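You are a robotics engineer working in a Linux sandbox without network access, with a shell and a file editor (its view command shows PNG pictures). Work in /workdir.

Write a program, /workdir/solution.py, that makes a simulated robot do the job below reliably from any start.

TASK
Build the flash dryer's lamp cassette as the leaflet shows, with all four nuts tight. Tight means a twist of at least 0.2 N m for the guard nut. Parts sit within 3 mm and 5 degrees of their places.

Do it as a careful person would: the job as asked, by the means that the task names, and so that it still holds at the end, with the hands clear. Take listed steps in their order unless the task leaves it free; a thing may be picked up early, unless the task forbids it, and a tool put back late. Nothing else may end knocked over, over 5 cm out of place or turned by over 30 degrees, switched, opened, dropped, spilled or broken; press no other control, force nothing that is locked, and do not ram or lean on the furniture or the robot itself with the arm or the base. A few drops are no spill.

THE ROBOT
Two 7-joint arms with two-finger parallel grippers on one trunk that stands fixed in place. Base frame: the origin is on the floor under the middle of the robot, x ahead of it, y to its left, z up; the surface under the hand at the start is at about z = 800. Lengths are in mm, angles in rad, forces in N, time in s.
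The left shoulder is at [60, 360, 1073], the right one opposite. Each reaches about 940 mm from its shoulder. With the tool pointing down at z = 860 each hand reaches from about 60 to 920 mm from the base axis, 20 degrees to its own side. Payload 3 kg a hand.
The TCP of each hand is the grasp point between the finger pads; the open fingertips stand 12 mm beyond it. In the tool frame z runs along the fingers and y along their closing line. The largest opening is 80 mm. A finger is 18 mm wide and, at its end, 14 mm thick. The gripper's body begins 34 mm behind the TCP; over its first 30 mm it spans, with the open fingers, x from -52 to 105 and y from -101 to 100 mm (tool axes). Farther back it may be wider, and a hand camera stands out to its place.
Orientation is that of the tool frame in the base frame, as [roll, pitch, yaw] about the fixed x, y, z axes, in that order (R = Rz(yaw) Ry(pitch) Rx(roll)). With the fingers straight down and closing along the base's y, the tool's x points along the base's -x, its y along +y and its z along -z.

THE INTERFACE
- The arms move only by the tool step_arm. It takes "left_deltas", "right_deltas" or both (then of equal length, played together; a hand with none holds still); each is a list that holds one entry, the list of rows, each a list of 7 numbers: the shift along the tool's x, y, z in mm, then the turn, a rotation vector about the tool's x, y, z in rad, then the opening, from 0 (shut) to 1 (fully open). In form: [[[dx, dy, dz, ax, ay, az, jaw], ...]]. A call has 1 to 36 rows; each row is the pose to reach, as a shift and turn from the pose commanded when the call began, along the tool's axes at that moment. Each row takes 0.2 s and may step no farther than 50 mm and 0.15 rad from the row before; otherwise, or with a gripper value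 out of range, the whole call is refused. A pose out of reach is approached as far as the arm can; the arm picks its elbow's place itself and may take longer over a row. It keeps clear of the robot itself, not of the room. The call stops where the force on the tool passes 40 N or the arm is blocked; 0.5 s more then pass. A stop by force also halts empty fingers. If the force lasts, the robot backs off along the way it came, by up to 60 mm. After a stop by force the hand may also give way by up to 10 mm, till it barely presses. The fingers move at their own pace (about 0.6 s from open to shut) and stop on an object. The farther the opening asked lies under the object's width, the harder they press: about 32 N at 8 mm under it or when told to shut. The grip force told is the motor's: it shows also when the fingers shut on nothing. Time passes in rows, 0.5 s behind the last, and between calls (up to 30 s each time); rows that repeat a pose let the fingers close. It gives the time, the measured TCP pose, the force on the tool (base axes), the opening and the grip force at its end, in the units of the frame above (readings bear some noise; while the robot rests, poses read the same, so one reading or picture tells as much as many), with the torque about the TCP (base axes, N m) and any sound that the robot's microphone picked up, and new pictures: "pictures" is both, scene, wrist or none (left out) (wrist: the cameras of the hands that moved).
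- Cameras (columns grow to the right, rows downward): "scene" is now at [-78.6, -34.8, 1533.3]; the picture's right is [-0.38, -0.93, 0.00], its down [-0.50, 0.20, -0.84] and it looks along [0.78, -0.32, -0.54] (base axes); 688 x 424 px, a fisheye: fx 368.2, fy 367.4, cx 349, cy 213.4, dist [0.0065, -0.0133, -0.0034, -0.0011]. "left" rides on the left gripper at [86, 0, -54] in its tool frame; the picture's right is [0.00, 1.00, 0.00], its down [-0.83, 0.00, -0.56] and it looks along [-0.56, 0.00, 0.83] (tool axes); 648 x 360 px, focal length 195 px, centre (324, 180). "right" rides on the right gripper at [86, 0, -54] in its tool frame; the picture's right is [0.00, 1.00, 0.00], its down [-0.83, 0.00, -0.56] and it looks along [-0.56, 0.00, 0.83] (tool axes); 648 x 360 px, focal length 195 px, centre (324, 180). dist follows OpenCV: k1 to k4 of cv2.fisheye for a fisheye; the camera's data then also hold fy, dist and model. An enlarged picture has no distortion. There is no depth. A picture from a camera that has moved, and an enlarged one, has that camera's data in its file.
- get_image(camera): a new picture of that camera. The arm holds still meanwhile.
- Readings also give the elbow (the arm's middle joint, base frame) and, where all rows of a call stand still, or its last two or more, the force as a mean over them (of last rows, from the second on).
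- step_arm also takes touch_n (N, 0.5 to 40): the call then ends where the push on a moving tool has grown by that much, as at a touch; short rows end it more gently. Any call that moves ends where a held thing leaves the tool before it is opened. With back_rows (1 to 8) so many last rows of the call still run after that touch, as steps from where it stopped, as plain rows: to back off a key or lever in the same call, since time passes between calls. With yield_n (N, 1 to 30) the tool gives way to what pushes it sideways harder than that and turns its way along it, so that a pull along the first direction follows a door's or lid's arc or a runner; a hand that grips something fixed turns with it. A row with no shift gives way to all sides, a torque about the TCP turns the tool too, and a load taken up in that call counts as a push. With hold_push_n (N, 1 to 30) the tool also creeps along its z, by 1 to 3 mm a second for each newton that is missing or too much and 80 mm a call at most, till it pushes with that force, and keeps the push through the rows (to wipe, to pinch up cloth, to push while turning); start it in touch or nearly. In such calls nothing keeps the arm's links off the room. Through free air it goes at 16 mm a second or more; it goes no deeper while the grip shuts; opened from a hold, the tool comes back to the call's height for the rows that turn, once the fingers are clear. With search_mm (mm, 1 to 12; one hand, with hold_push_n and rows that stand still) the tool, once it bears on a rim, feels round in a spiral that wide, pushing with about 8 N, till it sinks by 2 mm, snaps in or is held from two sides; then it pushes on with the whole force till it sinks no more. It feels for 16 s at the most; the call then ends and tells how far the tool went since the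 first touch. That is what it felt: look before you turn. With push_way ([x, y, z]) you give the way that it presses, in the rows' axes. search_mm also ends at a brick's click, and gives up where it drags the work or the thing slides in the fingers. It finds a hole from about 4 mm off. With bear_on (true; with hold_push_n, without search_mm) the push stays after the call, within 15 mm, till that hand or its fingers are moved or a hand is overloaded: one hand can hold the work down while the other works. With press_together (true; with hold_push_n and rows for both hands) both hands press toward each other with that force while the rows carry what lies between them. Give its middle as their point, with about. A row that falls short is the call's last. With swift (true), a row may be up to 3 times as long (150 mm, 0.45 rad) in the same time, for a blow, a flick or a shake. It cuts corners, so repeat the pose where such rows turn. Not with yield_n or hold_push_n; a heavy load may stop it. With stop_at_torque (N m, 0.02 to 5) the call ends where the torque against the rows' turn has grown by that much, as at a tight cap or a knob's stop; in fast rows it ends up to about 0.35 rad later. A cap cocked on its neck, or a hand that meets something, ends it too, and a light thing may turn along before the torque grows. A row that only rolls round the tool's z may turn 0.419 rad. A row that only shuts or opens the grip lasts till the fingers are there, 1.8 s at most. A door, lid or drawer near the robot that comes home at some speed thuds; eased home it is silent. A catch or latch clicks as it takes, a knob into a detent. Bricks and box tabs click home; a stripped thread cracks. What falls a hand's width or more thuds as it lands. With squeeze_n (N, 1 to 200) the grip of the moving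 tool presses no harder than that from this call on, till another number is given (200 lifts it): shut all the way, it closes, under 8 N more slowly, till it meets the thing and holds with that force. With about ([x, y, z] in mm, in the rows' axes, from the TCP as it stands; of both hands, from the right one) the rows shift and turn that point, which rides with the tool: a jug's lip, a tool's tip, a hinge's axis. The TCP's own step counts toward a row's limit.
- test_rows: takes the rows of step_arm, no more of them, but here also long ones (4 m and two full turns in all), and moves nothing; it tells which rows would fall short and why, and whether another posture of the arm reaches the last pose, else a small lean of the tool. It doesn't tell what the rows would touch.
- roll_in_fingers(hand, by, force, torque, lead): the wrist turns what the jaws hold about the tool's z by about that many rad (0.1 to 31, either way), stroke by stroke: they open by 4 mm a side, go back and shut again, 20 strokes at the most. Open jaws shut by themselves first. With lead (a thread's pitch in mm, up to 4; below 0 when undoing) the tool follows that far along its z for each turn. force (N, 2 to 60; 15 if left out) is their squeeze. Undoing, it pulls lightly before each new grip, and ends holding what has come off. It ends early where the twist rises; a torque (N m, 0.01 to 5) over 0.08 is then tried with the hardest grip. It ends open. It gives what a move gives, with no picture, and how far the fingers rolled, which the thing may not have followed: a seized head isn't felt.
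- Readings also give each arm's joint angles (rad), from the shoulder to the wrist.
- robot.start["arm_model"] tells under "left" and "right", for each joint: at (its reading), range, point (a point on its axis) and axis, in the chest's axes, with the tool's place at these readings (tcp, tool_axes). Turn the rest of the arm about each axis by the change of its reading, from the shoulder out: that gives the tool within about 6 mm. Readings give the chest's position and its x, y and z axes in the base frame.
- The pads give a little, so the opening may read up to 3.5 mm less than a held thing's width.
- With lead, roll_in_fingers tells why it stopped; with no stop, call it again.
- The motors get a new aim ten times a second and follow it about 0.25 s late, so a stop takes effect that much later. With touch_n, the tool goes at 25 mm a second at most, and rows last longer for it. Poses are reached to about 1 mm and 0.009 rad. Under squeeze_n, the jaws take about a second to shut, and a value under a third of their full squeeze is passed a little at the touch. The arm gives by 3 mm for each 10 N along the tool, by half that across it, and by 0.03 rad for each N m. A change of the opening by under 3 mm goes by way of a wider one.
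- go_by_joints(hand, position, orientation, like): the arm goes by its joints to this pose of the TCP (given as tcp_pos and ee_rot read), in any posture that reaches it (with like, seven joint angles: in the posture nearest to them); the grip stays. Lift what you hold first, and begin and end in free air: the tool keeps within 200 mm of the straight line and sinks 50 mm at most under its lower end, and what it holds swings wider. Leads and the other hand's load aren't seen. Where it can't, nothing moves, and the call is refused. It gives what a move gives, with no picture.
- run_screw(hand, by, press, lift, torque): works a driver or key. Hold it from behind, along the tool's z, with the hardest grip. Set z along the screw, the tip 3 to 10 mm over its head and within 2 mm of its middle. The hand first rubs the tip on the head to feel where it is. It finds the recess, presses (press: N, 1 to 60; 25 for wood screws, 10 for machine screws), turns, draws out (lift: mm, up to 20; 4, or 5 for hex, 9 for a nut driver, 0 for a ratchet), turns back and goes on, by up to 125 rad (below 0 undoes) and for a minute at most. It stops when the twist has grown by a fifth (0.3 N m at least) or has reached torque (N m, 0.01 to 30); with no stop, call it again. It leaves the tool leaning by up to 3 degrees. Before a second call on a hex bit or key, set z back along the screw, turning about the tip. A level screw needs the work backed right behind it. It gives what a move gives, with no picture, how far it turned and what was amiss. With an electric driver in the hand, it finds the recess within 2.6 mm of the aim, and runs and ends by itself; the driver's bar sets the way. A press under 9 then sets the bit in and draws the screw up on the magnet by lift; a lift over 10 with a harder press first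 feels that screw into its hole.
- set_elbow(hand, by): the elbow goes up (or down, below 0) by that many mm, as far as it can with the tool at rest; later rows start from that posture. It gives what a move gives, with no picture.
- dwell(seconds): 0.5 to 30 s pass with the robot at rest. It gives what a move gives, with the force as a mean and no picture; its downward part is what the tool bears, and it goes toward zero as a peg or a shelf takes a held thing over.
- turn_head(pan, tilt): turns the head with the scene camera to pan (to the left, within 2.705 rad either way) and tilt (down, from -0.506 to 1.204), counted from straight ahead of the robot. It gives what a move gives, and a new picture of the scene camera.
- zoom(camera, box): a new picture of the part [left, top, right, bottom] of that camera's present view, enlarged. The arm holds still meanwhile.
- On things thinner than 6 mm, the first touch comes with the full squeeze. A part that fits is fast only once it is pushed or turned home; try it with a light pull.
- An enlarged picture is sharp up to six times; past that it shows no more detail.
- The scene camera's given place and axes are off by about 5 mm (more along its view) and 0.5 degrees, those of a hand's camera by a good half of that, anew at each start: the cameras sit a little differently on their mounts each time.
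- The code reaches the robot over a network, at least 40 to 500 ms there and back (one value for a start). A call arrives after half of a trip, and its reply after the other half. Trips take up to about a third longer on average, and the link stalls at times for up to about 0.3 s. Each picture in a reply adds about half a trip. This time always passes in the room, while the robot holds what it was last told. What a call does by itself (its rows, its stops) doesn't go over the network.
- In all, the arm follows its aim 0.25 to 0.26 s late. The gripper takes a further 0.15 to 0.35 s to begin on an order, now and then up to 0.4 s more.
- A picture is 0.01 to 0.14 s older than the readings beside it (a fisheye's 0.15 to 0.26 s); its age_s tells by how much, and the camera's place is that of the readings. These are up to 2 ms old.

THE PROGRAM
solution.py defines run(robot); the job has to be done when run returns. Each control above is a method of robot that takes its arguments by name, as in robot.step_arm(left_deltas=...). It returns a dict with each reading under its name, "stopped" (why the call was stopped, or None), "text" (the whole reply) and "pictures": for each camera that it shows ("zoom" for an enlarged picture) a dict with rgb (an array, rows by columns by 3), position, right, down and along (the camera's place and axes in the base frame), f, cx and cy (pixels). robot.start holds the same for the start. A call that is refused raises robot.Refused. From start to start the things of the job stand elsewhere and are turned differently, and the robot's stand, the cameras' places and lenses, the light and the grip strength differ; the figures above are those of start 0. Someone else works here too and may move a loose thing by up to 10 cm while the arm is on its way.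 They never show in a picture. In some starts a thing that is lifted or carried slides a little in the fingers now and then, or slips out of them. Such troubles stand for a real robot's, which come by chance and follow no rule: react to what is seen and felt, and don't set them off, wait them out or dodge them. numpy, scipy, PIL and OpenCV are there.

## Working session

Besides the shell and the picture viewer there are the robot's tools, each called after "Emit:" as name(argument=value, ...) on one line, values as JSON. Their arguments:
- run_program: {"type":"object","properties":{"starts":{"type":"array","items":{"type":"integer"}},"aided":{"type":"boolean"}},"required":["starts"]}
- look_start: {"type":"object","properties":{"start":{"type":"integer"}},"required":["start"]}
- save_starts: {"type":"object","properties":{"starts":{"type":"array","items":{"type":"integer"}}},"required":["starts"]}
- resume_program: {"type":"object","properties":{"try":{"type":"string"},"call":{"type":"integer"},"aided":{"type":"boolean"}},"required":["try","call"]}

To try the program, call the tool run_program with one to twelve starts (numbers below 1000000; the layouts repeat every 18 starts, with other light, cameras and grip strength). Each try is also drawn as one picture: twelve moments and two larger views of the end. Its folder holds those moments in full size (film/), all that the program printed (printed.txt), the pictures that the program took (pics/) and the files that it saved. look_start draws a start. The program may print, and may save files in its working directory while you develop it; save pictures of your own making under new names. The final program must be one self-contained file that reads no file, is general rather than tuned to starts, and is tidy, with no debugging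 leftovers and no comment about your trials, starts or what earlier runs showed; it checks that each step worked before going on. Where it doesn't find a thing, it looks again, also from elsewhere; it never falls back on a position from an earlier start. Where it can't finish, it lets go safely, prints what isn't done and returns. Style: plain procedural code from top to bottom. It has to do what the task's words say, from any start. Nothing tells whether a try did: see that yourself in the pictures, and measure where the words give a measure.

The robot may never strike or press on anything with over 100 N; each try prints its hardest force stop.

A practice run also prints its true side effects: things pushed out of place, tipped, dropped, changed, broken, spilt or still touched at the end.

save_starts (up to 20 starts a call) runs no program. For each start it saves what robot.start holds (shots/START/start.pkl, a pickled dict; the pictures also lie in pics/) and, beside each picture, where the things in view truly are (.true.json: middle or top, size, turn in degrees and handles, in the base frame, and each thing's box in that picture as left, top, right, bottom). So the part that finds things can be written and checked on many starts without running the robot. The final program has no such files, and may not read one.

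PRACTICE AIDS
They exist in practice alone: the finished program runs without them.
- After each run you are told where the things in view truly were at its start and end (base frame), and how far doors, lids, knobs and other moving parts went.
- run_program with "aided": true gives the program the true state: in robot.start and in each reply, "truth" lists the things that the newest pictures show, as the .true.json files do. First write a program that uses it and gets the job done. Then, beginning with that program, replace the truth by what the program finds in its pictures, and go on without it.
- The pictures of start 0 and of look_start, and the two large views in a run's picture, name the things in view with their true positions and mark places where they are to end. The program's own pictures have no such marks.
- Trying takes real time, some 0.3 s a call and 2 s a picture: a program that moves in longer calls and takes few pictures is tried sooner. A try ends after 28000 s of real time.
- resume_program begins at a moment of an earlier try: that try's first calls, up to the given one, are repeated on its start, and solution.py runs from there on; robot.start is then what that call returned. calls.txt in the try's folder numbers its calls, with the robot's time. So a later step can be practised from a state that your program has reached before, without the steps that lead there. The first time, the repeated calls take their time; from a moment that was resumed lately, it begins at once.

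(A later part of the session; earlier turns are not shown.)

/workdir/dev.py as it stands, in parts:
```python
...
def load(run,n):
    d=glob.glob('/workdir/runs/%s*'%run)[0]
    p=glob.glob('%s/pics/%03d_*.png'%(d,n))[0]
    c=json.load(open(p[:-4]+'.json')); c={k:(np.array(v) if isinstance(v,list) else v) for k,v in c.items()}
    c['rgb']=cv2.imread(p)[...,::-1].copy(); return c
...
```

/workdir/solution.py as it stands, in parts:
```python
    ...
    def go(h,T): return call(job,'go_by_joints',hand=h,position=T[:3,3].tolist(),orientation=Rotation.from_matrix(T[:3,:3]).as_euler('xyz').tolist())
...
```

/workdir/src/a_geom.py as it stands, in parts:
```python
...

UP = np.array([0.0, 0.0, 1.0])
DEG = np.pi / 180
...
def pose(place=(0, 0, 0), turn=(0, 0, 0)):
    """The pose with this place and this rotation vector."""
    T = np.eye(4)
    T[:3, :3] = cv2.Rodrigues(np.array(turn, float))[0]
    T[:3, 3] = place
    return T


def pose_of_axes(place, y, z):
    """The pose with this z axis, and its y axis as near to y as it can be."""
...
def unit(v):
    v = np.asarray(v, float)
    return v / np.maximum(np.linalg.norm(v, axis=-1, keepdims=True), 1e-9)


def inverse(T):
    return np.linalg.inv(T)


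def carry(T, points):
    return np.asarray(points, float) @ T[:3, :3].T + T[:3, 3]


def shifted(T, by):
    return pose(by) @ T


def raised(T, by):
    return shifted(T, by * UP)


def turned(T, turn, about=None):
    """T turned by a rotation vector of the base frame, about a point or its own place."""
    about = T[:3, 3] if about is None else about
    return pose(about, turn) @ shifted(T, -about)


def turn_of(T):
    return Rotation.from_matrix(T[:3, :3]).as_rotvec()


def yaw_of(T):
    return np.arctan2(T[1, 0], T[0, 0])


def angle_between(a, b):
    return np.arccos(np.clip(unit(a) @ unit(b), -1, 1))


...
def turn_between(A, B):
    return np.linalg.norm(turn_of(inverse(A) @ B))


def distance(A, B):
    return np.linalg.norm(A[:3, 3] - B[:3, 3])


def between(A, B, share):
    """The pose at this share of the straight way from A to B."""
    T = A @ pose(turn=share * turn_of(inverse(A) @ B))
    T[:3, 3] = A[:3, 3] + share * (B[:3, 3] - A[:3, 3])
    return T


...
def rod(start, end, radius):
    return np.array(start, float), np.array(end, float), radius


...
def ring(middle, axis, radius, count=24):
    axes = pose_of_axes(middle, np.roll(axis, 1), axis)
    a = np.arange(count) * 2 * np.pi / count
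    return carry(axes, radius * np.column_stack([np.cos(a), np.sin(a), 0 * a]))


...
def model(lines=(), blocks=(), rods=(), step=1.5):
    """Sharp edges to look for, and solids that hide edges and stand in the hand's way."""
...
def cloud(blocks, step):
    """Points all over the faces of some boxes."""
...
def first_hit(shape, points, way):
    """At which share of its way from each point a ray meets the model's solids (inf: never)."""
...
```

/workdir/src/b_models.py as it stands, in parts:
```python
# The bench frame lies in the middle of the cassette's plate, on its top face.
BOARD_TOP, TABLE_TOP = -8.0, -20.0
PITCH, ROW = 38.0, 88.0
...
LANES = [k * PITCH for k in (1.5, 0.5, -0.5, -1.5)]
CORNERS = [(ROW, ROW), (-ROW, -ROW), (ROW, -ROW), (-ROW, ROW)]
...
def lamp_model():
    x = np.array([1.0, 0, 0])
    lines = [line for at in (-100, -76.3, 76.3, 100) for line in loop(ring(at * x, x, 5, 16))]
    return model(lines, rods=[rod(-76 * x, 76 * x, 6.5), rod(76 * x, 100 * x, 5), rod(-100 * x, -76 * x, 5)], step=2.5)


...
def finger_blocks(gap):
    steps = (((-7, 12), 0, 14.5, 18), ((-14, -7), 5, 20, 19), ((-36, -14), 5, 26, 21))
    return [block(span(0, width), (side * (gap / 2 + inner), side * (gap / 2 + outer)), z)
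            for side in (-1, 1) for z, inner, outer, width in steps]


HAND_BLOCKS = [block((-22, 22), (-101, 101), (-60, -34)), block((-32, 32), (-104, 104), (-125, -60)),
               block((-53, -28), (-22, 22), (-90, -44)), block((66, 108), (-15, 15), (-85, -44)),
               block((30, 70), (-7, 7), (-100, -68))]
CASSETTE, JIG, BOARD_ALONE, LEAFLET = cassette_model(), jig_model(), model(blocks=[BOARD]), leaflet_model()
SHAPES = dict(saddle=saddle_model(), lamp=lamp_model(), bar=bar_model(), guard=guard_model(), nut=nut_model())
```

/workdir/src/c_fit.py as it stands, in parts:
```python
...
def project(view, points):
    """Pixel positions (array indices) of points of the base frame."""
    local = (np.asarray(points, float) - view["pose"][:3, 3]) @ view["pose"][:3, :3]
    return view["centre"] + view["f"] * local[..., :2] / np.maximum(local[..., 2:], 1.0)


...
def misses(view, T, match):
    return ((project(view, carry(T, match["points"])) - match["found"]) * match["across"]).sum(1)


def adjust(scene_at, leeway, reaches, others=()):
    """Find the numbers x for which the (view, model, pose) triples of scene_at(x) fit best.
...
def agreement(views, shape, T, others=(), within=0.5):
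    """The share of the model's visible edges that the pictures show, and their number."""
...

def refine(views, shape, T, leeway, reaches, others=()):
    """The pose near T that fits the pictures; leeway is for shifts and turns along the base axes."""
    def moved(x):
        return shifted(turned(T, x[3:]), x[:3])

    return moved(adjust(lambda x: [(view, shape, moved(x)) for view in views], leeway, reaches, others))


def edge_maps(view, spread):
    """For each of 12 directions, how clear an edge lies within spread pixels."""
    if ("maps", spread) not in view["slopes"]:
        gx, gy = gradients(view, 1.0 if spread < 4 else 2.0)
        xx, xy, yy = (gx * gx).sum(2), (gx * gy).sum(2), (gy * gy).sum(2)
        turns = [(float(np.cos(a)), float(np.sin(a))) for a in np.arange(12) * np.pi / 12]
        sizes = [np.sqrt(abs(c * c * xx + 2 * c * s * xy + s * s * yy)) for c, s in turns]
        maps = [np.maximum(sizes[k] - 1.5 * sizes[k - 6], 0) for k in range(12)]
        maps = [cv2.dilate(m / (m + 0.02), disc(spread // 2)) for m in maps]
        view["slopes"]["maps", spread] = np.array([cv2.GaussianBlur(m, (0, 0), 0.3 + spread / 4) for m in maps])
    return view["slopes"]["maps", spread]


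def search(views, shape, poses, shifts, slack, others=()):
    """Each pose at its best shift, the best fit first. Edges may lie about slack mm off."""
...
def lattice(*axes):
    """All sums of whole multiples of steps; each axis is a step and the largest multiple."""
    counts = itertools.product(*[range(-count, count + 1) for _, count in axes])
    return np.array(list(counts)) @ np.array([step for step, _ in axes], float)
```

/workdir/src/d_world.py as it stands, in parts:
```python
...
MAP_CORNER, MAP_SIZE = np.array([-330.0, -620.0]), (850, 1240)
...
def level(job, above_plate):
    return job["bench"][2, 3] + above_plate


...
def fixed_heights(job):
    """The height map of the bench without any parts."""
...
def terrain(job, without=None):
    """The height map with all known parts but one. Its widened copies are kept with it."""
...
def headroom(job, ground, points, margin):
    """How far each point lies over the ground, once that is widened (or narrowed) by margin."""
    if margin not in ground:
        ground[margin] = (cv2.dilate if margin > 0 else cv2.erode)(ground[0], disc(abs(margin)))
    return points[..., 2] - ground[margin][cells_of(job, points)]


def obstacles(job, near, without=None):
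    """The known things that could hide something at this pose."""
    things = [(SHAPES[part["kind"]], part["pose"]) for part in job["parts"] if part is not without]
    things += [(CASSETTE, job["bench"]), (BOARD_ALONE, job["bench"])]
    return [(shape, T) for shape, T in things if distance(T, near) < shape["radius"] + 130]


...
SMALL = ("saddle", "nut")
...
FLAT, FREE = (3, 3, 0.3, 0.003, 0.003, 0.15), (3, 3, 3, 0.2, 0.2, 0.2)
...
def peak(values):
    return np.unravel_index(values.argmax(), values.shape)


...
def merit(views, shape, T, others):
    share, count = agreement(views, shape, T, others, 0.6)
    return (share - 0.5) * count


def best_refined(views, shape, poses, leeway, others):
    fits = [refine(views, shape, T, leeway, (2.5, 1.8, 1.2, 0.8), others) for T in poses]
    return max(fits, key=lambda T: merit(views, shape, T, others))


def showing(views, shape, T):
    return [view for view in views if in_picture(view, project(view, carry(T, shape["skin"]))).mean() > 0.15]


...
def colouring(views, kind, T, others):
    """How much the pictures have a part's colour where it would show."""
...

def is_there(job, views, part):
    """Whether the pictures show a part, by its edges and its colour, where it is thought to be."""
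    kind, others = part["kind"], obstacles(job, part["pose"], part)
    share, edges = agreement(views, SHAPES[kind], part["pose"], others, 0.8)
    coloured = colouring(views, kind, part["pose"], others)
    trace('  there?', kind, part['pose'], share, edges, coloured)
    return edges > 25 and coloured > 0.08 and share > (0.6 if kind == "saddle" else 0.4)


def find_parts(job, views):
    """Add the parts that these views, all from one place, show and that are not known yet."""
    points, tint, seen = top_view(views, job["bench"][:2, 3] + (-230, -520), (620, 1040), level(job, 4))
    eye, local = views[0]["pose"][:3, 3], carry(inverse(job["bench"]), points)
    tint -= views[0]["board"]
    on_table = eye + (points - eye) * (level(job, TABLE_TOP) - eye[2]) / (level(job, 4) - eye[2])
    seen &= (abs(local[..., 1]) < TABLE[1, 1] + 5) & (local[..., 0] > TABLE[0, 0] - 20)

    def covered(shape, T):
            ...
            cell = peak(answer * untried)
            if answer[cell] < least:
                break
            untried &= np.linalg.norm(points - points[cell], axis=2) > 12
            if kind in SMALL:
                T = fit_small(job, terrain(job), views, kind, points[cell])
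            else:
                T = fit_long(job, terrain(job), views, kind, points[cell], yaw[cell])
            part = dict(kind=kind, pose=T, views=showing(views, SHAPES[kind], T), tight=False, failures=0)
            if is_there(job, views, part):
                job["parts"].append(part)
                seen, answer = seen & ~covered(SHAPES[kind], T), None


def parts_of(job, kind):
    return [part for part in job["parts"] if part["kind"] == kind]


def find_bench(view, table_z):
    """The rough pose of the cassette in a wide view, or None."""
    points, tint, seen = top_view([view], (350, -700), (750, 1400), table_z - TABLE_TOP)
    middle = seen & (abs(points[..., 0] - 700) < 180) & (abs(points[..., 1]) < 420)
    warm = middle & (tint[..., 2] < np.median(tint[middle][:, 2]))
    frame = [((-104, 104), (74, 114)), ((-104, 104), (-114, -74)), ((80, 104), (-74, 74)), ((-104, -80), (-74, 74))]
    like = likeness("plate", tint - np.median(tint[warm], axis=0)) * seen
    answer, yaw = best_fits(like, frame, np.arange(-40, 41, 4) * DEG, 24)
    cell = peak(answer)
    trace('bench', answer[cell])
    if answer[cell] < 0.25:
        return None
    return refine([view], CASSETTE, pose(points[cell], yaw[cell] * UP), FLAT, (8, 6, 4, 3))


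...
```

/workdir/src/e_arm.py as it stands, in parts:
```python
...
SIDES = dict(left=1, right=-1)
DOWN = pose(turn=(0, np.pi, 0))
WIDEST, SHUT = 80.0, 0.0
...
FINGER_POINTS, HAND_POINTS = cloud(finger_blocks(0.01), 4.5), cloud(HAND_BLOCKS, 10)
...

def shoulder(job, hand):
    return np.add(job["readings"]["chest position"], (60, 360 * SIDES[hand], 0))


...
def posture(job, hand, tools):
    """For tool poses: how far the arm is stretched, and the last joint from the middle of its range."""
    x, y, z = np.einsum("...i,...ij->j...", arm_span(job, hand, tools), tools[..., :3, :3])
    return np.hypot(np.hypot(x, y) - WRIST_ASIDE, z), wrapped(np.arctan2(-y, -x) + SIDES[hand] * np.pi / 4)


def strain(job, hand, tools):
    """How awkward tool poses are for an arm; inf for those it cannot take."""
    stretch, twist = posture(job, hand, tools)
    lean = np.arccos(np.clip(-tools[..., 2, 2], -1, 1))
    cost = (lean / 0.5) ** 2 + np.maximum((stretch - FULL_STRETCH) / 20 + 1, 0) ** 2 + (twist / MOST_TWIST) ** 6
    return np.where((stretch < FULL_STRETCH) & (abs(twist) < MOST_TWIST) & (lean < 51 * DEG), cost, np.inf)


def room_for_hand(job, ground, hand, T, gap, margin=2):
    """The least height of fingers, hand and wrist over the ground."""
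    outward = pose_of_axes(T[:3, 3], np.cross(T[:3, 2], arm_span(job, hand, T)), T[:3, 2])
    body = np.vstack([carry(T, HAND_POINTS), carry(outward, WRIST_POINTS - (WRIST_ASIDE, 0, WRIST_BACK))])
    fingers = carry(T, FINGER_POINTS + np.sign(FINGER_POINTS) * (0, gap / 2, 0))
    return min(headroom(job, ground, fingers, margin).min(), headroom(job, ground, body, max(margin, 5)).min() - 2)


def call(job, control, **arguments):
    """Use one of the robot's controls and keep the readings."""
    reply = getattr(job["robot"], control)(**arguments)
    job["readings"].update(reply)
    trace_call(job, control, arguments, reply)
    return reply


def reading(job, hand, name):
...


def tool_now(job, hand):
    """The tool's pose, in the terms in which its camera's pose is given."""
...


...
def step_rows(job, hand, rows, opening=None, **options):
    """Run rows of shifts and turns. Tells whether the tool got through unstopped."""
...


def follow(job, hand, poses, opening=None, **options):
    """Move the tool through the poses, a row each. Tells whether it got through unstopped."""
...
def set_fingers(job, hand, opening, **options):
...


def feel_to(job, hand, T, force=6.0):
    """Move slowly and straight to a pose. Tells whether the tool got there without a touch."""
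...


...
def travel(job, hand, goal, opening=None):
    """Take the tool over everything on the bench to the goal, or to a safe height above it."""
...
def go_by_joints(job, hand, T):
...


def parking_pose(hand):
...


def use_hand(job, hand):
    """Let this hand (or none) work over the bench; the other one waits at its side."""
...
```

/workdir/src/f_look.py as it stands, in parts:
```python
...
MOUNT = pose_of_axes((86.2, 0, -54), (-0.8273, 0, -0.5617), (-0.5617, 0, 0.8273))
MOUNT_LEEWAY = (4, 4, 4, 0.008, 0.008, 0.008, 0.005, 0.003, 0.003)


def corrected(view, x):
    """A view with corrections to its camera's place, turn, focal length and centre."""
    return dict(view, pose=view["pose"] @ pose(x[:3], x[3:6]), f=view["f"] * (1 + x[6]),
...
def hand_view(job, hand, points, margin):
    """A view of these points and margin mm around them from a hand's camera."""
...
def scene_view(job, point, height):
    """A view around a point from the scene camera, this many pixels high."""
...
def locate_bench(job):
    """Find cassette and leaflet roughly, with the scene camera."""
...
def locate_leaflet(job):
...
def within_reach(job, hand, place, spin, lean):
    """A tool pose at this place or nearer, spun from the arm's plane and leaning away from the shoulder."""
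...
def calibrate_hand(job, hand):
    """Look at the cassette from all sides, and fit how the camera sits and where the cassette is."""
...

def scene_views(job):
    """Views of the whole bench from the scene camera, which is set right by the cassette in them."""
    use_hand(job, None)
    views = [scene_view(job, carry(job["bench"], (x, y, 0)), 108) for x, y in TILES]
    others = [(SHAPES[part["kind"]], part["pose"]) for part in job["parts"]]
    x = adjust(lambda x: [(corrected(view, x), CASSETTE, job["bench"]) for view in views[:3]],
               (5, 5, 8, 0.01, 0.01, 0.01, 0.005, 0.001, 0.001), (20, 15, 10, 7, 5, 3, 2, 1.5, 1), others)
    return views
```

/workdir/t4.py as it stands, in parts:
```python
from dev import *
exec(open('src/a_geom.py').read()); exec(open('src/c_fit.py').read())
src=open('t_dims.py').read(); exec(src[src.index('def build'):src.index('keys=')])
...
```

```bash
cd /workdir && python3 - <<'E'
s=open('src/c_fit.py').read()
a=s.index("def refine(");b=s.index("def edge_maps")
s=s[:a]+'''def refine(views, shape, T, leeway, reaches, others=(), frame=None):
    """The pose near T that fits the pictures; leeway is for shifts and turns along a frame's or the base's axes."""
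    frame = pose(T[:3, 3]) if frame is None else frame
    inside = inverse(frame) @ T

    def moved(x):
        return frame @ pose(x[:3], x[3:]) @ inside

    return moved(adjust(lambda x: [(view, shape, moved(x)) for view in views], leeway, reaches, others))


'''+s[b:]
open('src/c_fit.py','w').write(s)
s=open('src/a_geom.py').read()
s=s.replace("UP = np.array([0.0, 0.0, 1.0])","X, Y, UP = np.eye(3)")
s=s.replace('''def between(A''','''def turns_about(axis, degrees):
    return np.array([pose(turn=angle * DEG * axis) for angle in degrees])


def products(first, second):
    """Each pose of the first list times each of the second."""
    return (np.array(first)[:, None] @ second).reshape(-1, 4, 4)


def between(A''')
open('src/a_geom.py','w').write(s)
s=open('src/b_models.py').read()
s=s.replace('''    x = np.array([1.0, 0, 0])
''','').replace("ring(at * x, x, 5, 16)","ring(at * X, X, 5, 16)").replace("rod(-76 * x, 76 * x, 6.5), rod(76 * x, 100 * x, 5), rod(-100 * x, -76 * x, 5)","rod(-76 * X, 76 * X, 6.5), rod(76 * X, 100 * X, 5), rod(-100 * X, -76 * X, 5)")
s=s.replace("BOARD_TOP, TABLE_TOP = -8.0, -20.0","BOARD_TOP, TABLE_TOP, TABLE_HEIGHT = -8.0, -20.0, 800.0")
s+='''HALF_TURNS = turns_about(UP, (0, 180))
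SYMMETRIES = dict(saddle=HALF_TURNS, guard=HALF_TURNS, nut=turns_about(UP, range(0, 360, 10)),
                  bar=products(HALF_TURNS, turns_about(X, (0, 180))),
                  lamp=products(HALF_TURNS, turns_about(X, range(0, 360, 5))))

# The parts' places in the bench frame, in the leaflet's order, and how far each part slides down to get there.
SEATS = ([("saddle", pose((x, y, 12), 90 * DEG * UP)) for y in (ROW, -ROW) for x in LANES]
         + [("lamp", pose((x, 0, 17.8), 90 * DEG * UP)) for x in LANES]
         + [("bar", pose((0, y, 29.1))) for y in (ROW, -ROW)]
         + [("guard", pose((0, 0, 44.1)))]
         + [("nut", pose((x, y, 50))) for x, y in CORNERS])
ENTRY = dict(saddle=8.3, lamp=11.2, bar=25.3, guard=15.3, nut=7.4)
'''
open('src/b_models.py','w').write(s)
s=open('src/d_world.py').read()
s=s.replace("def find_bench(view, table_z)","def find_bench(view)").replace("table_z - TABLE_TOP","TABLE_HEIGHT - TABLE_TOP")
s=s.replace('''def find_bench(''','''def forget(job, part):
    job["parts"] = [other for other in job["parts"] if other is not part]


def sits_in(job, part, seat):
    """Whether a part is in this place. A nut is once it is started on its stud."""
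    kind, off = seat[0], inverse(job["bench"] @ seat[1]) @ part["pose"]
    if kind != part["kind"] or np.hypot(*off[:2, 3]) > 2.8 or abs(off[2, 3]) > (10 if kind == "nut" else 2.2):
        return False
    return min(turn_between(off, alike) for alike in SYMMETRIES[kind]) < (8 if kind == "nut" else 4) * DEG


def is_seated(job, part):
    return any(sits_in(job, part, seat) for seat in SEATS)


def open_seats(job):
    return [seat for seat in SEATS if not any(sits_in(job, part, seat) for part in job["parts"])]


def find_bench(''')
open('src/d_world.py','w').write(s)
s=open('src/f_look.py').read()
s=s[:s.index("def scene_views")]
s=s.replace('''0.003, 0.003)
''','''0.003, 0.003)
TILES = [(-90, 370), (-90, -370), (170, 310), (170, -310), (-90, 120), (-90, -120), (130, 0)]
LOOKOUTS = [("left", 130, 330), ("left", 140, 80), ("left", -110, 330), ("left", -90, 80),
            ("right", 140, -100), ("right", 130, -330), ("right", -110, -330), ("right", -90, -100)]
''',1)
s+='''def scene_views(job):
    use_hand(job, None)
    return [scene_view(job, carry(job["bench"], (x, y, 0)), 112) for x, y in TILES]


def calibrate_scene(job):
    """Fit how the scene camera sits, now that the hands have measured where the cassette is."""
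    use_hand(job, None)
    view = scene_view(job, job["bench"][:3, 3], 112)
    rough = search([view], CASSETTE, [job["bench"]], lattice((2 * X, 18), (2 * Y, 14)), 3)[0]
    seen, expected = (project(view, T[:3, 3]) for T in (rough, job["bench"]))
    first = np.zeros(9)
    first[3:5] = (seen - expected)[::-1] * (1, -1) / view["f"]
    job["corrections"]["scene"] = first + adjust(lambda x: [(corrected(view, first + x), CASSETTE, job["bench"])],
                                                 (5, 5, 8, 0.01, 0.01, 0.01, 0.005, 0.001, 0.001), (5, 3, 2, 1.5, 1))
    trace('scene', job['corrections']['scene'][:3], job['corrections']['scene'][3:] * 1000, agreement([corrected(view, job['corrections']['scene'])], CASSETTE, job['bench']))


def all_found(job):
    return len(job["parts"]) == len(SEATS)


def look_around(job, hand, point):
    """Add the parts that a hand's camera shows around a point."""
    find_parts(job, [hand_view(job, hand, point + lattice((side * X, 1), (side * Y, 1)), 20) for side in (115, 40)])


def survey(job):
    """Bring the list of parts up to date: from the scene camera, and from above for what that misses."""
    views = scene_views(job)
    built = [kind for kind in SHAPES if any(is_seated(job, part) for part in parts_of(job, kind))]
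    for part in job["parts"]:
        if part["kind"] in built[:-1] and is_seated(job, part):
            continue
        shape, others = SHAPES[part["kind"]], obstacles(job, part["pose"], part)
        near = showing(views, shape, part["pose"])
        if near and agreement(near, shape, part["pose"], others)[1] > 25:
            T = refine(near, shape, part["pose"], (1, 1, 0.3, 0.003, 0.003, 0.01), (2.5, 1.5, 1), others)
            if not is_there(near, part["kind"], T, others):
                forget(job, part)
    find_parts(job, views)
    for hand, x, y in LOOKOUTS:
        if not all_found(job):
            use_hand(job, hand)
            travel(job, hand, within_reach(job, hand, carry(job["bench"], (x, y, 150)), 0, 0), WIDEST)
            look_around(job, hand, carry(job["bench"], (x, y, 0)))
    job["surveyed"] = True


def refit(job, part, views, rough):
    """Fit a part's pose to views, the newest last. Tells whether that one shows the part there."""
    kind, T = part["kind"], part["pose"]
    shape, others = SHAPES[kind], obstacles(job, T, part)
    leeway = FREE if kind in SMALL else (3, 3, 3, 0.03, 0.03, 0.1)
    if rough:
        sight = pose_of_axes(T[:3, 3], Y, T[:3, 3] - views[0]["pose"][:3, 3])[:3, :3].T
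        turns = [turned(T, k * DEG * UP) for k in ((0,) if kind in SMALL else (0, -1.5, 1.5, -3, 3))]
        T = search(views, shape, turns, lattice(*zip(2 * sight, (3, 3, 12))), 2, others)[0]
    T = refine(views, shape, T, leeway, (2.5, 1.8, 1.2, 0.8), others)
    if rough and kind in SMALL:
        lies = products(turns_about(X, (0, 90, 180, 270)), turns_about(UP, (0, 90) if kind == "saddle" else (0,)))
        lies = [*lies, *products(turns_about(Y, (90, 270)), turns_about(UP, (0, 90)))]
        T = best_refined(views, shape, T @ lies, leeway, others)
    trace('  refit', kind, part['pose'], '->', T)
    part["pose"], part["views"] = T, views[-1:]
    return is_there(views[-1:], kind, T, others)


def check_part(job, hand, part, rough):
    """Look at a part with a hand's camera. If it is not there, look around for it and say no."""
    view = hand_view(job, hand, carry(part["pose"], SHAPES[part["kind"]]["skin"]), 28 if rough else 8)
    if refit(job, part, part["views"] + [view], rough):
        return True
    forget(job, part)
    look_around(job, hand, part["pose"][:3, 3])
    job["surveyed"] = all_found(job)
    return False


def check_grip(job, hand, height=None):
    """Fit how the held part sits in the fingers, and where the cassette under it is by now.

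    height is that of the part's middle, if a touch has told it.
    """
    part = job["held"]
    kind, shape = part["kind"], SHAPES[part["kind"]]
    skin = carry(tool_now(job, hand) @ inverse(part["grip"]), shape["skin"])
    views = [hand_view(job, hand, np.vstack([skin, skin - 25 * UP]), 12)]
    if kind not in SMALL:
        views.append(hand_view(job, hand, carry(tool_now(job, hand), [(0, 0, 20), (100, 0, 20)]), 12))
    tool = views[-1]["tool"]
    frame = pose_of_axes(tool[:3, 3], tool[:3, 1], pad_upward(tool))
    T = tool @ inverse(part["grip"])
    if height is not None:
        T = raised(T, height - T[2, 3])
    pitches = [turned(T, k * (4 if kind in SMALL else 1.5) * DEG * tool[:3, 1], tool[:3, 3]) for k in range(-6, 7)]
    shifts = lattice((frame[:3, 0], 12), (frame[:3, 2], 8 if height is None else 0))
    leeway = (2, 0.5, 2 if height is None else 0.05, 0.01, 0.1, 0.01)
    fits = [refine(views, shape, start, leeway, (2, 1.5, 1, 0.6), frame=frame)
            for start in (T, search(views, shape, pitches, shifts, 1)[0])]
    T = max(fits, key=lambda fit: merit(views, shape, fit, ()))
    trace('  grip', inverse(part['grip']), '->', inverse(tool) @ T, inverse(tool) @ fits[0])
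    if is_there(views, kind, T, ()):
        part["grip"] = inverse(T) @ tool
    follow_bench(job, views, [(shape, T)])


def follow_bench(job, views, others):
    """The board can creep on the table: fit the cassette anew, and move what is built with it."""
    others = others + [(SHAPES[part["kind"]], part["pose"]) for part in job["parts"]]
    bench = refine(views, CASSETTE, job["bench"], (0.5, 0.5, 0.01, 1e-4, 1e-4, 0.001), (2, 1.2, 0.8), others)
    trace('  bench', (bench - job['bench'])[:3, 3], yaw_of(bench) * 1000, agreement(views, CASSETTE, bench, others))
    if agreement(views, CASSETTE, bench, others)[0] > 0.35:
        for part in [part for part in job["parts"] if is_seated(job, part)]:
            part["pose"] = bench @ inverse(job["bench"]) @ part["pose"]
        job["bench"] = bench
'''
open('src/f_look.py','w').write(s)
s=open('src/d_world.py').read()
a=s.index("def is_there");b=s.index("def find_parts")
s=s[:a]+'''def is_there(views, kind, T, others):
    """Whether the pictures show such a part at this pose, by its edges and its colour."""
    share, edges = agreement(views, SHAPES[kind], T, others, 0.8)
    coloured = colouring(views, kind, T, others)
    trace('   there?', kind, T, share, edges, coloured)
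    return edges > 25 and coloured > 0.08 and share > (0.55 if kind == "saddle" else 0.4)


'''+s[b:]
s=s.replace('''            part = dict(kind=kind, pose=T, views=showing(views, SHAPES[kind], T), tight=False, failures=0)
            if is_there(job, views, part):
                job["parts"].append(part)
''','''            if is_there(views, kind, T, obstacles(job, T)):
                job["parts"].append(dict(kind=kind, pose=T, views=showing(views, SHAPES[kind], T), tries=0))
''')
open('src/d_world.py','w').write(s)
s=open('src/e_arm.py').read()
s=s.replace('''def shoulder(''','''def pad_upward(T):
    """The steepest way up that runs along the finger pads."""
    return unit(UP - T[:3, 1] * T[2, 1])


def shoulder(''')
open('src/e_arm.py','w').write(s)
E
cat > src/g_plan.py <<'E'


# ---------------------------------------------------------------- choosing grips and places

def grips_of(kind, closings, middle, pitches, depths, slides=(0,), shifts=(0,)):
    """Tool poses in a part's frame, each with its width and its cost.

    The fingers close along one of the closings and reach the middle at one of the depths (best first).
    Slides run along the part, shifts across the fingers.
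    """
    hand = model(blocks=[box + [[-4], [4]] for box in HAND_BLOCKS])
    grips = []
    for number, ((closing, width), pitch) in enumerate(itertools.product(closings, pitches)):
        square = pose_of_axes(middle, closing, X if closing[2] else -UP)
        for depth, slide, shift in itertools.product(depths, slides, shifts):
            T = square @ pose((slide, 0, 0), (0, pitch * DEG, 0)) @ pose((shift, 0, -depth))
            skin = carry(inverse(T), SHAPES[kind]["skin"])
            if kind in SMALL or np.isinf(first_hit(hand, skin, np.tile(200 * UP, (len(skin), 1)))).all():
                cost = ((depth - depths[0]) / 4) ** 2 + (slide / 30) ** 2 + abs(shift) / 4
                grips.append(dict(pose=T, width=width, cost=cost, family=(number, slide)))
    return grips


ALL_ROUND = range(0, 360, 5)
GRIPS = dict(
    saddle=grips_of("saddle", [(X, 20), (Y, 24), (UP, 24), (-UP, 24)], (0, 0, 0), ALL_ROUND, (7, 10, 14),
                    shifts=(0, -4, 4)),
    nut=grips_of("nut", [(Y, 26)], (0, 0, 2.5), ALL_ROUND, (4, 6, 8, 10), shifts=(0, -3, 3)),
    lamp=grips_of("lamp", [(Y, 13)], (0, 0, 0), range(-40, 41, 5), (4, 7, 8.5), range(-60, 61, 15)),
    bar=grips_of("bar", [(Y, 18)], (0, 0, 0), range(-30, 31, 5), (8.5, 10.5), range(-40, 41, 10))
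    + grips_of("bar", [(UP, 10)], (0, 0, 0), range(60, 121, 10), (6, 9)),
    guard=grips_of("guard", [(X, 12)], (0, 0, 4), range(-35, 36, 5), (2, 5), range(-30, 31, 15)))
HAND_CORNERS = cloud(HAND_BLOCKS, 300)
FINGER_CORNERS = cloud(finger_blocks(0.01)[::3], 300)
SETTING_TURNS = products(turns_about(UP, range(0, 360, 15)), DOWN @ turns_about(Y, range(-45, 46, 5)))
RELEASE_GAP, DETOUR_COST = 7.0, 5.0


def rough_costs(job, ground, hand, tools, gap):
    """The strain of tool poses; inf also where a corner of the hand would lie in the ground."""
    costs = strain(job, hand, tools)
    fine = np.isfinite(costs)
    corners = np.vstack([FINGER_CORNERS + np.sign(FINGER_CORNERS) * (0, gap / 2, 0), HAND_CORNERS])
    points = corners @ tools[fine][:, :3, :3].transpose(0, 2, 1) + tools[fine][:, None, :3, 3]
    costs[fine] += np.where(headroom(job, ground, points, 2).min(1) > 1, 0, np.inf)
    return costs


def cheapest_first(costs):
    return np.argsort(costs)[:np.isfinite(costs).sum()]


def free_spots(job, ground):
    """Some points of the board that have room around them and that both hands reach, with their costs."""
    bare = abs(ground[0] - level(job, BOARD_TOP)) < 1.5
    room = cv2.distanceTransform(bare.astype(np.uint8), cv2.DIST_L2, 5)[::5, ::5]
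    points = np.moveaxis(np.mgrid[0:MAP_SIZE[0]:5, 0:MAP_SIZE[1]:5], 0, -1) + job["bench"][:2, 3] + MAP_CORNER
    far = np.max([np.linalg.norm(points - shoulder(job, hand)[:2], axis=2) for hand in SIDES], axis=0)
    costs = np.where(room > 15, np.maximum(50 - room, 0) / 6 + np.maximum(far - 760, 0) / 20 + far / 1000, np.inf)
    spots = []
    while len(spots) < 6 and np.isfinite(costs.min()):
        cell = peak(-costs)
        spots.append((np.append(points[cell], level(job, BOARD_TOP)), costs[cell]))
        costs[np.linalg.norm(points - points[cell], axis=2) < 50] = np.inf
    return spots


def put_aside(job, ground, hand, kind, grip, width):
    """The best way to set a held part down on the board, as near to upright as it can be, or None."""
    turns = SETTING_TURNS @ pose(turn=-turn_of(grip))
    ups = turns[:, 2, :3]
    tips = np.arccos(np.minimum(abs(ups).max(1), 1))
    steady = tips < (26 if kind in SMALL else 4) * DEG
    turns, costs = turns[steady], (6 * (1 - np.round(ups[:, 2])) + (tips / (20 * DEG)) ** 2)[steady]
    turns[:, 2, 3] = -(SHAPES[kind]["skin"] @ turns[:, 2, :3].T).min(0)
    if "spots" not in ground:
        ground["spots"] = free_spots(job, ground)
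    places = products([pose(point) for point, _ in ground["spots"]], turns)
    costs = np.add.outer([cost for _, cost in ground["spots"]], costs).ravel()
    costs += rough_costs(job, ground, hand, places @ grip, width + 2 * RELEASE_GAP)
    for k in cheapest_first(costs):
        below = carry(places[k], SHAPES[kind]["skin"]) * (1, 1, 0) + level(job, BOARD_TOP) * UP
        if (headroom(job, ground, below, 12).min() > -1.5 and headroom(job, ground, below, -3).max() < 1.5
                and room_for_hand(job, ground, hand, places[k] @ grip, width + 2 * RELEASE_GAP) > 1):
            return dict(place=places[k], seat=None, cost=costs[k] + DETOUR_COST)
    return None


def put_in(job, ground, hand, seat, grip, width):
    """The best way to put a held part in its seat, or None. A nut must also be turned there."""
    places = job["bench"] @ seat[1] @ SYMMETRIES[seat[0]]
    turns = turns_about(UP, (0, -40, -80, -120) if seat[0] == "nut" else (0,))
    tools = places[:, None] @ turns @ grip
    costs = 2 * rough_costs(job, ground, hand, tools, width + RELEASE_GAP).mean(1)
    for k in cheapest_first(costs):
        if all(room_for_hand(job, ground, hand, T, width + RELEASE_GAP) > 1 for T in tools[k]):
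            return dict(place=places[k], seat=seat, cost=costs[k])
    return None


def best_pick(job, ground, hand, tools, costs, widths):
    """The cheapest of these tool poses with room for the open fingers: its cost, pose and opening."""
    best = (np.inf, None, None)
    for k in cheapest_first(costs):
        for spare, extra in ((14, 0), (10, 0.4), (6, 1.5)):
            gaps = (widths[k] + spare, min(widths))
            if costs[k] + extra < best[0] and all(room_for_hand(job, ground, hand, tools[k], g) > 1 for g in gaps):
                best = (costs[k] + extra, tools[k], gaps[0])
    return best


def plan_move(job, ground, hand, part, seat, limit, near=None):
    """The best way under a limit of cost for a hand to bring a part to the seat or, without one, aside.

    A saddle may be gripped askew: it turns as the fingers shut. A grip like the pose near is preferred.
    """
    kind, grips = part["kind"], GRIPS[part["kind"]]
    skews = np.array((0, -12, 12, -24, 24) if kind == "saddle" else (0,)) * DEG
    lies = products([turned(part["pose"], skew * UP) for skew in skews], SYMMETRIES[kind])
    skews = np.repeat(abs(skews), len(SYMMETRIES[kind]))
    tools = lies @ np.array([grip["pose"] for grip in grips])[:, None]
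    costs = rough_costs(job, ground, hand, tools, max(grip["width"] for grip in grips))
    costs += np.add.outer([grip["cost"] for grip in grips], 6 * skews) + 2 * part["tries"] + 0.5 * (hand != job["hand"])
    if near is not None:
        costs += 0.3 * np.linalg.norm(tools[..., :3, 0] - near[:3, 0], axis=-1)
    best, served = None, set()
    for k in cheapest_first(costs.min(1)):
        grip = grips[k]
        if costs[k].min() + (0 if seat else DETOUR_COST) >= limit:
            break
        if grip["family"] in served:
            continue
        if seat:
            put = put_in(job, ground, hand, seat, grip["pose"], grip["width"])
        else:
            put = put_aside(job, ground, hand, kind, grip["pose"], grip["width"])
        if put:
            cost, tool, opening = best_pick(job, ground, hand, tools[k], costs[k], grip["width"] + 20 * skews)
            if cost < costs[k].min() + 0.5:
                served.add(grip["family"])
            if cost + put["cost"] < limit:
                limit = cost + put["cost"]
                best = dict(hand=hand, part=part, tool=tool, opening=opening, grip=grip, seat=seat, cost=limit)
    return best


def best_move(job, parts, hands, seat, near=None):
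    """The best move of any of these parts toward a seat, straight or by way of the board, or None."""
    grounds = [terrain(job, part) for part in parts]
    best = None
    for goal in (seat, None):
        for (part, ground), hand in itertools.product(zip(parts, grounds), hands):
            if goal is None or goal[0] == part["kind"]:
                best = plan_move(job, ground, hand, part, goal, best["cost"] if best else np.inf, near) or best
    return best
E
cat > src/h_work.py <<'E'


# ---------------------------------------------------------------- handling the parts

SQUEEZE = dict(saddle=200, lamp=22, bar=200, guard=200, nut=200)
LEAD, TIGHT = 1.0, 0.33


def is_holding(job, hand):
    return abs(reading(job, hand, "finger_gap") - job["held"]["width"] + 1) < 4


def held_pose(job, hand):
    return tool_now(job, hand) @ inverse(job["held"]["grip"])


def back_off(job, hand, opening=None):
    now = tool_now(job, hand)
    follow(job, hand, [shifted(now, rise * pad_upward(now)) for rise in (4, 10, 18, 28)], opening)


def approach(job, plan):
    """Look at the part from high above and again from close by. Tells whether it is there."""
    hand, part = plan["hand"], plan["part"]
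    believed = part["pose"][:3, 3]
    for height in (100, 35):
        tool = shifted(plan["tool"], part["pose"][:3, 3] - believed)
        travel(job, hand, raised(tool, height), plan["opening"])
        if not check_part(job, hand, part, rough=height == 100):
            return False
    return True


def pick_up(job, plan):
    """Grip a part and lift it a little. Tells whether it is in the hand."""
    hand, part, tool = plan["hand"], plan["part"], plan["tool"]
    above = shifted(tool, 18 * pad_upward(tool))
    now = tool_now(job, hand)
    if np.linalg.norm((now - above)[:2, 3]) > 6 or turn_between(now, tool) > 0.12:
        if not travel(job, hand, above, plan["opening"]):
            return False
    job["openings"][hand] = plan["opening"]
    if feel_to(job, hand, above):
        feel_to(job, hand, tool)
    trace('  at part', (tool_now(job, hand) - tool)[:3, 3], reading(job, hand, 'contact_force'))
    if distance(tool_now(job, hand), tool) < 3:
        set_fingers(job, hand, SHUT, squeeze_n=SQUEEZE[part["kind"]])
        miss = inverse(tool) @ tool_now(job, hand)
        part.update(grip=plan["grip"]["pose"] @ pose(miss[:3, 3] * (1, 0, 1)), width=plan["grip"]["width"])
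        job["held"] = part
        if is_holding(job, hand) and feel_to(job, hand, raised(tool, 10), 15) and is_holding(job, hand):
            trace('  holding', reading(job, hand, 'finger_gap'), reading(job, hand, 'gripper_force'), reading(job, hand, 'contact_force'))
            forget(job, part)
            return True
        job["held"] = None
        feel_to(job, hand, tool)
        set_fingers(job, hand, plan["opening"])
    back_off(job, hand)
    job["surveyed"] = False
    return False


def let_go(job, hand, opening, place):
    """Open the fingers, draw them out, and see how the part has come to lie."""
    part = job["held"]
    set_fingers(job, hand, opening)
    back_off(job, hand)
    part.update(pose=place, views=[])
    job["held"] = None
    job["parts"].append(part)
    return check_part(job, hand, part, rough=not is_seated(job, part))


def settled(job, kind, T):
    """The pose into which a part falls back when it is set down on the board with a tilt."""
    axis = T[:3, abs(T[2, :3]).argmax()]
    axis = axis * np.sign(axis[2])
    skin = carry(T, SHAPES[kind]["skin"])
    return turned(T, unit(np.cross(axis, UP)) * angle_between(axis, UP), skin[skin[:, 2].argmin()])


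def set_aside(job, hand, place):
    """Lower the held part till it touches the board, and let go. Tells whether it got there."""
    part = job["held"]
    feel_to(job, hand, raised(place, -3) @ part["grip"], 5)
    trace('  aside', (held_pose(job, hand) - place)[:3, 3])
    if held_pose(job, hand)[2, 3] - place[2, 3] > 8:
        return False
    let_go(job, hand, part["width"] + 2 * RELEASE_GAP, settled(job, part["kind"], place))
    return True


def slide_home(job, hand, place):
    """Lower the held part into its seat, feeling for the way in. Tells whether it got to the bottom."""
    part = job["held"]

    def short():
        trace('  short', (held_pose(job, hand) - place)[:3, 3], reading(job, hand, 'contact_force'))
        return held_pose(job, hand)[2, 3] - place[2, 3]

    for _ in range(3):
        feel_to(job, hand, raised(place, -2) @ part["grip"])
        if short() < 1.2 or not is_holding(job, hand):
            break
        step_rows(job, hand, [np.zeros(6)] * 2, hold_push_n=8, search_mm=2.5,
                  push_way=(-tool_now(job, hand)[2, :3]).tolist())
        if short() > ENTRY[part["kind"]] - 2:
            break
    return short() < 1.2 and is_holding(job, hand)


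def insert(job, hand, place):
    """Put the held part in its seat, and let go. Tells whether it went in."""
    part = job["held"]
    kind, entry = part["kind"], ENTRY[part["kind"]]
    on_bench = inverse(job["bench"]) @ place
    if not feel_to(job, hand, raised(place, entry + 4) @ part["grip"]) or not is_holding(job, hand):
        return False
    check_grip(job, hand)
    place = job["bench"] @ on_bench
    feel_to(job, hand, raised(place, entry + 1.5) @ part["grip"])
    if not (start_nut if kind == "nut" else slide_home)(job, hand, place):
        return False
    place = raised(job["bench"] @ on_bench, entry if kind == "nut" else 0)
    if let_go(job, hand, part["width"] + RELEASE_GAP, place) and is_seated(job, part):
        part["pose"] = place
    return True


def deliver(job, hand, seat):
    """Bring the held part to the seat, or else to a free spot on the board."""
    part = job["held"]
    for attempt in range(7):
        if not is_holding(job, hand):
            print("a", part["kind"], "slipped out of the fingers")
            job.update(held=None, surveyed=False)
            return
        ground = terrain(job)
        put = put_in(job, ground, hand, seat, part["grip"], part["width"]) if seat and attempt < 4 else None
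        put = put or put_aside(job, ground, hand, part["kind"], part["grip"], part["width"])
        if not put:
            break
        trace(' put', put['seat'] is not None, put['place'], put['cost'])
        on_bench = inverse(job["bench"]) @ put["place"]
        if not travel(job, hand, put["place"] @ part["grip"]) or not is_holding(job, hand):
            continue
        check_grip(job, hand)
        place = job["bench"] @ on_bench
        tool = place @ part["grip"]
        if (turn_between(tool, tool_now(job, hand)) < 0.1
                and room_for_hand(job, ground, hand, tool, part["width"] + RELEASE_GAP) > -0.5
                and (insert if put["seat"] else set_aside)(job, hand, place)):
            return
    raise RuntimeError(f"there is no place to put the {part['kind']}")


def fill_seat(job, seat):
    """Make one move toward filling a seat. Loose parts that lie on the cassette come first."""
    loose = [part for part in job["parts"] if not is_seated(job, part)]
    in_the_way = [part for part in loose if (abs(carry(
        inverse(job["bench"]) @ part["pose"], SHAPES[part["kind"]]["skin"])[:, :2]) < 102).all(1).any()]
    parts = in_the_way or [part for part in loose if part["kind"] == seat[0]]
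    plan = best_move(job, parts, SIDES, seat)
    if not plan:
        raise RuntimeError(f"no {seat[0]} can be gripped")
    trace('PLAN', plan['hand'], plan['part']['kind'], plan['part']['pose'], plan['tool'], plan['opening'], plan['seat'] is not None, plan['cost'])
    hand, part = plan["hand"], plan["part"]
    use_hand(job, hand)
    if approach(job, plan) and not is_seated(job, part):
        plan = best_move(job, [part], [hand], seat, tool_now(job, hand))
        trace(' replan', plan and (plan['tool'], inverse(plan['grip']['pose']), plan['opening'], plan['seat'] is not None, plan['cost']))
        if plan and pick_up(job, plan):
            deliver(job, hand, plan["seat"])
        else:
            part["tries"] += 1


# ---------------------------------------------------------------- turning the nuts

def turn_nut(job, hand, stud, angle, pace, **options):
    """Turn the hand clockwise about a stud, sinking with the thread. Tells whether nothing stopped it."""
    now = tool_now(job, hand)
    upright = now[2, 2] < -0.999
    axis, about = (UP, np.zeros(3)) if upright else (-now[2, :3], carry(inverse(now), stud))
    count = int(abs(angle) / (pace if upright else min(pace, 0.14))) + 1
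    rows = [[*(axis * a * LEAD / (2 * np.pi)), *(axis * a)] for a in np.linspace(0, angle, count + 1)[1:]]
    return step_rows(job, hand, rows, **options, **({} if upright else dict(about=about.tolist())))


def start_nut(job, hand, place):
    """Set the held nut on its stud and turn it till the thread takes it. Tells whether it holds."""
    part = job["held"]
    on_bench = inverse(job["bench"]) @ raised(place, ENTRY["nut"])
    for _ in range(4):
        if feel_to(job, hand, raised(job["bench"] @ on_bench, -4) @ part["grip"], 4.5) or not is_holding(job, hand):
            return False
        check_grip(job, hand, (job["bench"] @ on_bench)[2, 3])
        top = job["bench"] @ on_bench
        trace('  nut off', (held_pose(job, hand) - top)[:3, 3], reading(job, hand, 'contact_force'))
        if distance(held_pose(job, hand), top) < 1:
            break
        follow(job, hand, [raised(tool_now(job, hand), 2), raised(top, 2) @ part["grip"]])
    turn_nut(job, hand, top[:3, 3], 120 * DEG, 0.2, hold_push_n=3, push_way=(-tool_now(job, hand)[2, :3]).tolist())
    now = tool_now(job, hand)
    holds = not feel_to(job, hand, raised(now, 4), 6) and is_holding(job, hand)
    trace('  pull', holds, (tool_now(job, hand) - now)[:3, 3], reading(job, hand, 'contact_force'))
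    return holds


def best_stroke(job, nut):
    """The hand, the tool pose and the angle with which a nut on its stud is best turned."""
    ground, best = terrain(job, nut), (-np.inf, None, None, 0)
    yaws = range(0, -360, -10)
    for hand, pitch in itertools.product(SIDES, (0, -10, 10, -15, 15, -20, 20, -30, 30)):
        grip = raised(DOWN, 2.5) @ pose(turn=pitch * DEG * Y) @ pose((0, 0, -4 - abs(pitch) / 7))
        tools = pose((*nut["pose"][:2, 3], level(job, 50))) @ turns_about(UP, yaws) @ grip
        fine = np.isfinite(strain(job, hand, tools)) & [room_for_hand(job, ground, hand, T, 36) > 1 for T in tools]
        for first in range(len(yaws)):
            angle = (np.roll(fine, -first).argmin() - 1) * 10 * DEG
            worth = angle - abs(pitch) / 20 - (pitch != 0) + (hand == job["hand"]) / 2
            if angle > 0.5 and worth > best[0]:
                best = (worth, hand, raised(tools[first], nut["pose"][2, 3] - level(job, 50)), angle)
    if best[1] is None:
        raise RuntimeError("a nut is out of reach")
    return best[1:]


def tighten(job, nut):
    """Run a nut down with a light grip, stroke by stroke, and pull it tight with a firm one."""
    hand, tool, angle = best_stroke(job, nut)
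    trace('TIGHTEN', hand, tool, angle)
    use_hand(job, hand)
    travel(job, hand, tool, 36)
    grip = inverse(nut["pose"]) @ tool
    follow_bench(job, [hand_view(job, hand, carry(job["bench"], CASSETTE["skin"]), 5)], [])
    snug = False
    for _ in range(int(60 / angle) + 4):
        stud = nut["pose"][:3, 3]
        feel_to(job, hand, nut["pose"] @ grip)
        if abs(set_fingers(job, hand, SHUT if snug else 21, squeeze_n=200) - 25) > 4:
            break
        before = posture(job, hand, tool_now(job, hand))[1]
        if snug:
            snug = not turn_nut(job, hand, stud, min(angle, 1.0), 0.03, stop_at_torque=TIGHT)
            nut["tight"] = snug and reading(job, hand, "wrist_torque")[2] > 0.26
        else:
            snug = not turn_nut(job, hand, stud, angle, 0.4, stop_at_torque=0.13)
        done = before - posture(job, hand, tool_now(job, hand))[1]
        trace('  stroke', snug, done, tool_now(job, hand), reading(job, hand, 'wrist_torque'), reading(job, hand, 'contact_force'), reading(job, hand, 'gripper_force'))
        nut["pose"] = raised(nut["pose"], -min(done * LEAD / (2 * np.pi), stud[2] - level(job, 50)))
        set_fingers(job, hand, 36)
        if nut.get("tight"):
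            break
        turn_nut(job, hand, stud, -done, 0.4)
    back_off(job, hand, 36)


# ---------------------------------------------------------------- the job

def prepare(job):
    """Clear the view, find the cassette and set the cameras right."""
    for hand in ("right", "left"):
        go_by_joints(job, hand, parking_pose(hand))
    locate_bench(job)
    for hand in ("right", "left"):
        if not (calibrate_hand(job, hand) or calibrate_hand(job, hand)):
            raise RuntimeError(f"the {hand} hand's camera does not show the cassette")
    calibrate_scene(job)
    locate_leaflet(job)
    job["fixed"] = fixed_heights(job)


def build(job):
    """Fill the seats in their order, looking the bench over after each kind of part; then tighten the nuts."""
    stage = None
    for _ in range(90):
        trace_state(job)
        seats = open_seats(job)
        slack = [nut for nut in parts_of(job, "nut") if not nut.get("tight")]
        due = seats[0][0] if seats else "nut" if slack else "last look"
        if due != stage or not job["surveyed"]:
            stage = due
            survey(job)
        elif seats:
            fill_seat(job, seats[0])
        elif slack:
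            tighten(job, slack[-1])
        else:
            return
    raise RuntimeError("too many moves went wrong")


def run(robot):
    job = {"robot": robot, "readings": dict(robot.start), "scene picture": robot.start["pictures"]["scene"],
           "offsets": {hand: np.zeros(3) for hand in SIDES}, "openings": {hand: WIDEST for hand in SIDES},
           "corrections": {camera: np.zeros(9) for camera in ("scene", *SIDES)}, "board tints": {},
           "parts": [], "hand": None, "held": None, "surveyed": False}
    try:
        prepare(job)
        build(job)
    except (RuntimeError, robot.Refused) as trouble:
        print("stopped:", trouble)
E
cat > devtail.py <<'E'


import pickle, time, os, sys
cv2.setNumThreads(1)
LOG = open('log.txt', 'w'); DEV = dict(calls=0, t=0.0, t0=time.time(), views=0)
def fmt(a):
    if isinstance(a, np.ndarray) and a.shape == (4, 4):
        return '<%.1f %.1f %.1f y%.1f t%.1f>' % (*a[:3, 3], np.degrees(np.arctan2(a[1, 0], a[0, 0])), np.degrees(np.arccos(np.clip(a[2, 2], -1, 1))))
    if isinstance(a, np.ndarray) and a.shape == (): a = float(a)
    if isinstance(a, (float, np.floating)): return '%.2f' % a if abs(a) < 100 else '%.0f' % a
    if isinstance(a, (tuple, list, np.ndarray)): return '(' + ' '.join(fmt(x) for x in a) + ')'
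    return str(a)
def trace(*a): print('%d %.0f' % (DEV['calls'], DEV['t']), *[fmt(x) for x in a], file=LOG, flush=True)
USUAL = ('tcp_pos', 'ee_rot', 'contact_force', 'wrist_torque', 'finger_gap', 'gripper_force', 'joint angles', 'elbow', 'mean force', 'chest', 'head pan', 'joints allow', 'picture')
def trace_call(job, control, arguments, reply):
    DEV['calls'] += 1; DEV['t'] = reply.get('t', DEV['t'])
    if reply.get('truth'): DEV['truth'] = reply['truth']
    odd = [l[:150] for l in reply['text'].split('\n') if l and not l.startswith('t:') and not any(u in l[:45] for u in USUAL)]
    odd = ['touch' + l[14:17] if 'changed by as much as was asked' in l else l for l in odd]
    if odd and control != 'zoom': trace('    !', control, *odd)
def trace_view(job, camera, view):
    v = {k: x for k, x in corrected(view, job['corrections'][camera]).items() if k not in ('rgb', 'slopes', 'fingers')}
    v.update(camera=camera, call=DEV['calls'], gap=job['readings'].get(camera + '_finger_gap'), sum=int(view['rgb'].sum()), truth=DEV.pop('truth', None))
    with open('views.pkl', 'ab') as f: pickle.dump(v, f)
def trace_state(job):
    keep = {k: v for k, v in job.items() if k not in ('robot', 'readings', 'fixed', 'parts', 'scene picture')}
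    keep['parts'] = [dict(p, views=[]) for p in job['parts']]; keep['scene picture'] = dict(job['scene picture'], rgb=None)
    with open('states.pkl', 'ab') as f: pickle.dump((DEV['calls'], keep), f)
    trace('STATE', len(open_seats(job)), 'open; real %.0f cpu %.0f' % (time.time() - DEV['t0'], time.process_time()))
    if len(open_seats(job)) <= STOP_AT: use_hand(job, None); raise RuntimeError('dev stop')
if RESUME:
    def prepare(job):
        with open(RESUME[0], 'rb') as f:
            while True:
                n, keep = pickle.load(f)
                if n == RESUME[1]: break
        job.update(keep); job['fixed'] = fixed_heights(job); DEV['calls'] = n
        job['robot'].start['pictures'] = pickle.load(open('/workdir/shots/0/start.pkl', 'rb'))['pictures']
        call(job, 'dwell', seconds=0.5)
E
cat > build.py <<'E'
"""build.py final | dev [STOP_AT] | resume RUN CALL [STOP_AT]"""
import sys,glob,re
s=''.join(open(f).read() for f in sorted(glob.glob('/workdir/src/*.py')))
a=sys.argv[1:]
if a[0]=='final': s=re.sub(r'(?m)^ *trace(_\w+)?\(.*\n','',s)
else:
    res=None
    if a[0]=='resume': res=(glob.glob('/workdir/runs/%s*'%a[1])[0]+'/states.pkl',int(a[2]));a=a[2:]
    s="import os\nos.environ['OPENBLAS_NUM_THREADS']='1'\n"+s+'\nRESUME=%r\nSTOP_AT=%d\n'%(res,int(a[1]) if a[1:] else -1)+open('/workdir/devtail.py').read()
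compile(s,'s','exec');open('/workdir/solution.py','w').write(s);print(s.count('\n'),'lines')
E
python3 build.py dev 14 && cd tmp && time python3 -c "exec(open('../solution.py').read());print({k:len(v) for k,v in GRIPS.items()},len(HAND_POINTS),len(FINGER_POINTS))"
```

```text
1723 lines
{'saddle': 2592, 'nut': 864, 'lamp': 359, 'bar': 227, 'guard': 127} 1378 724
real	0m0.700s
user	0m0.554s
sys	0m0.066s
```

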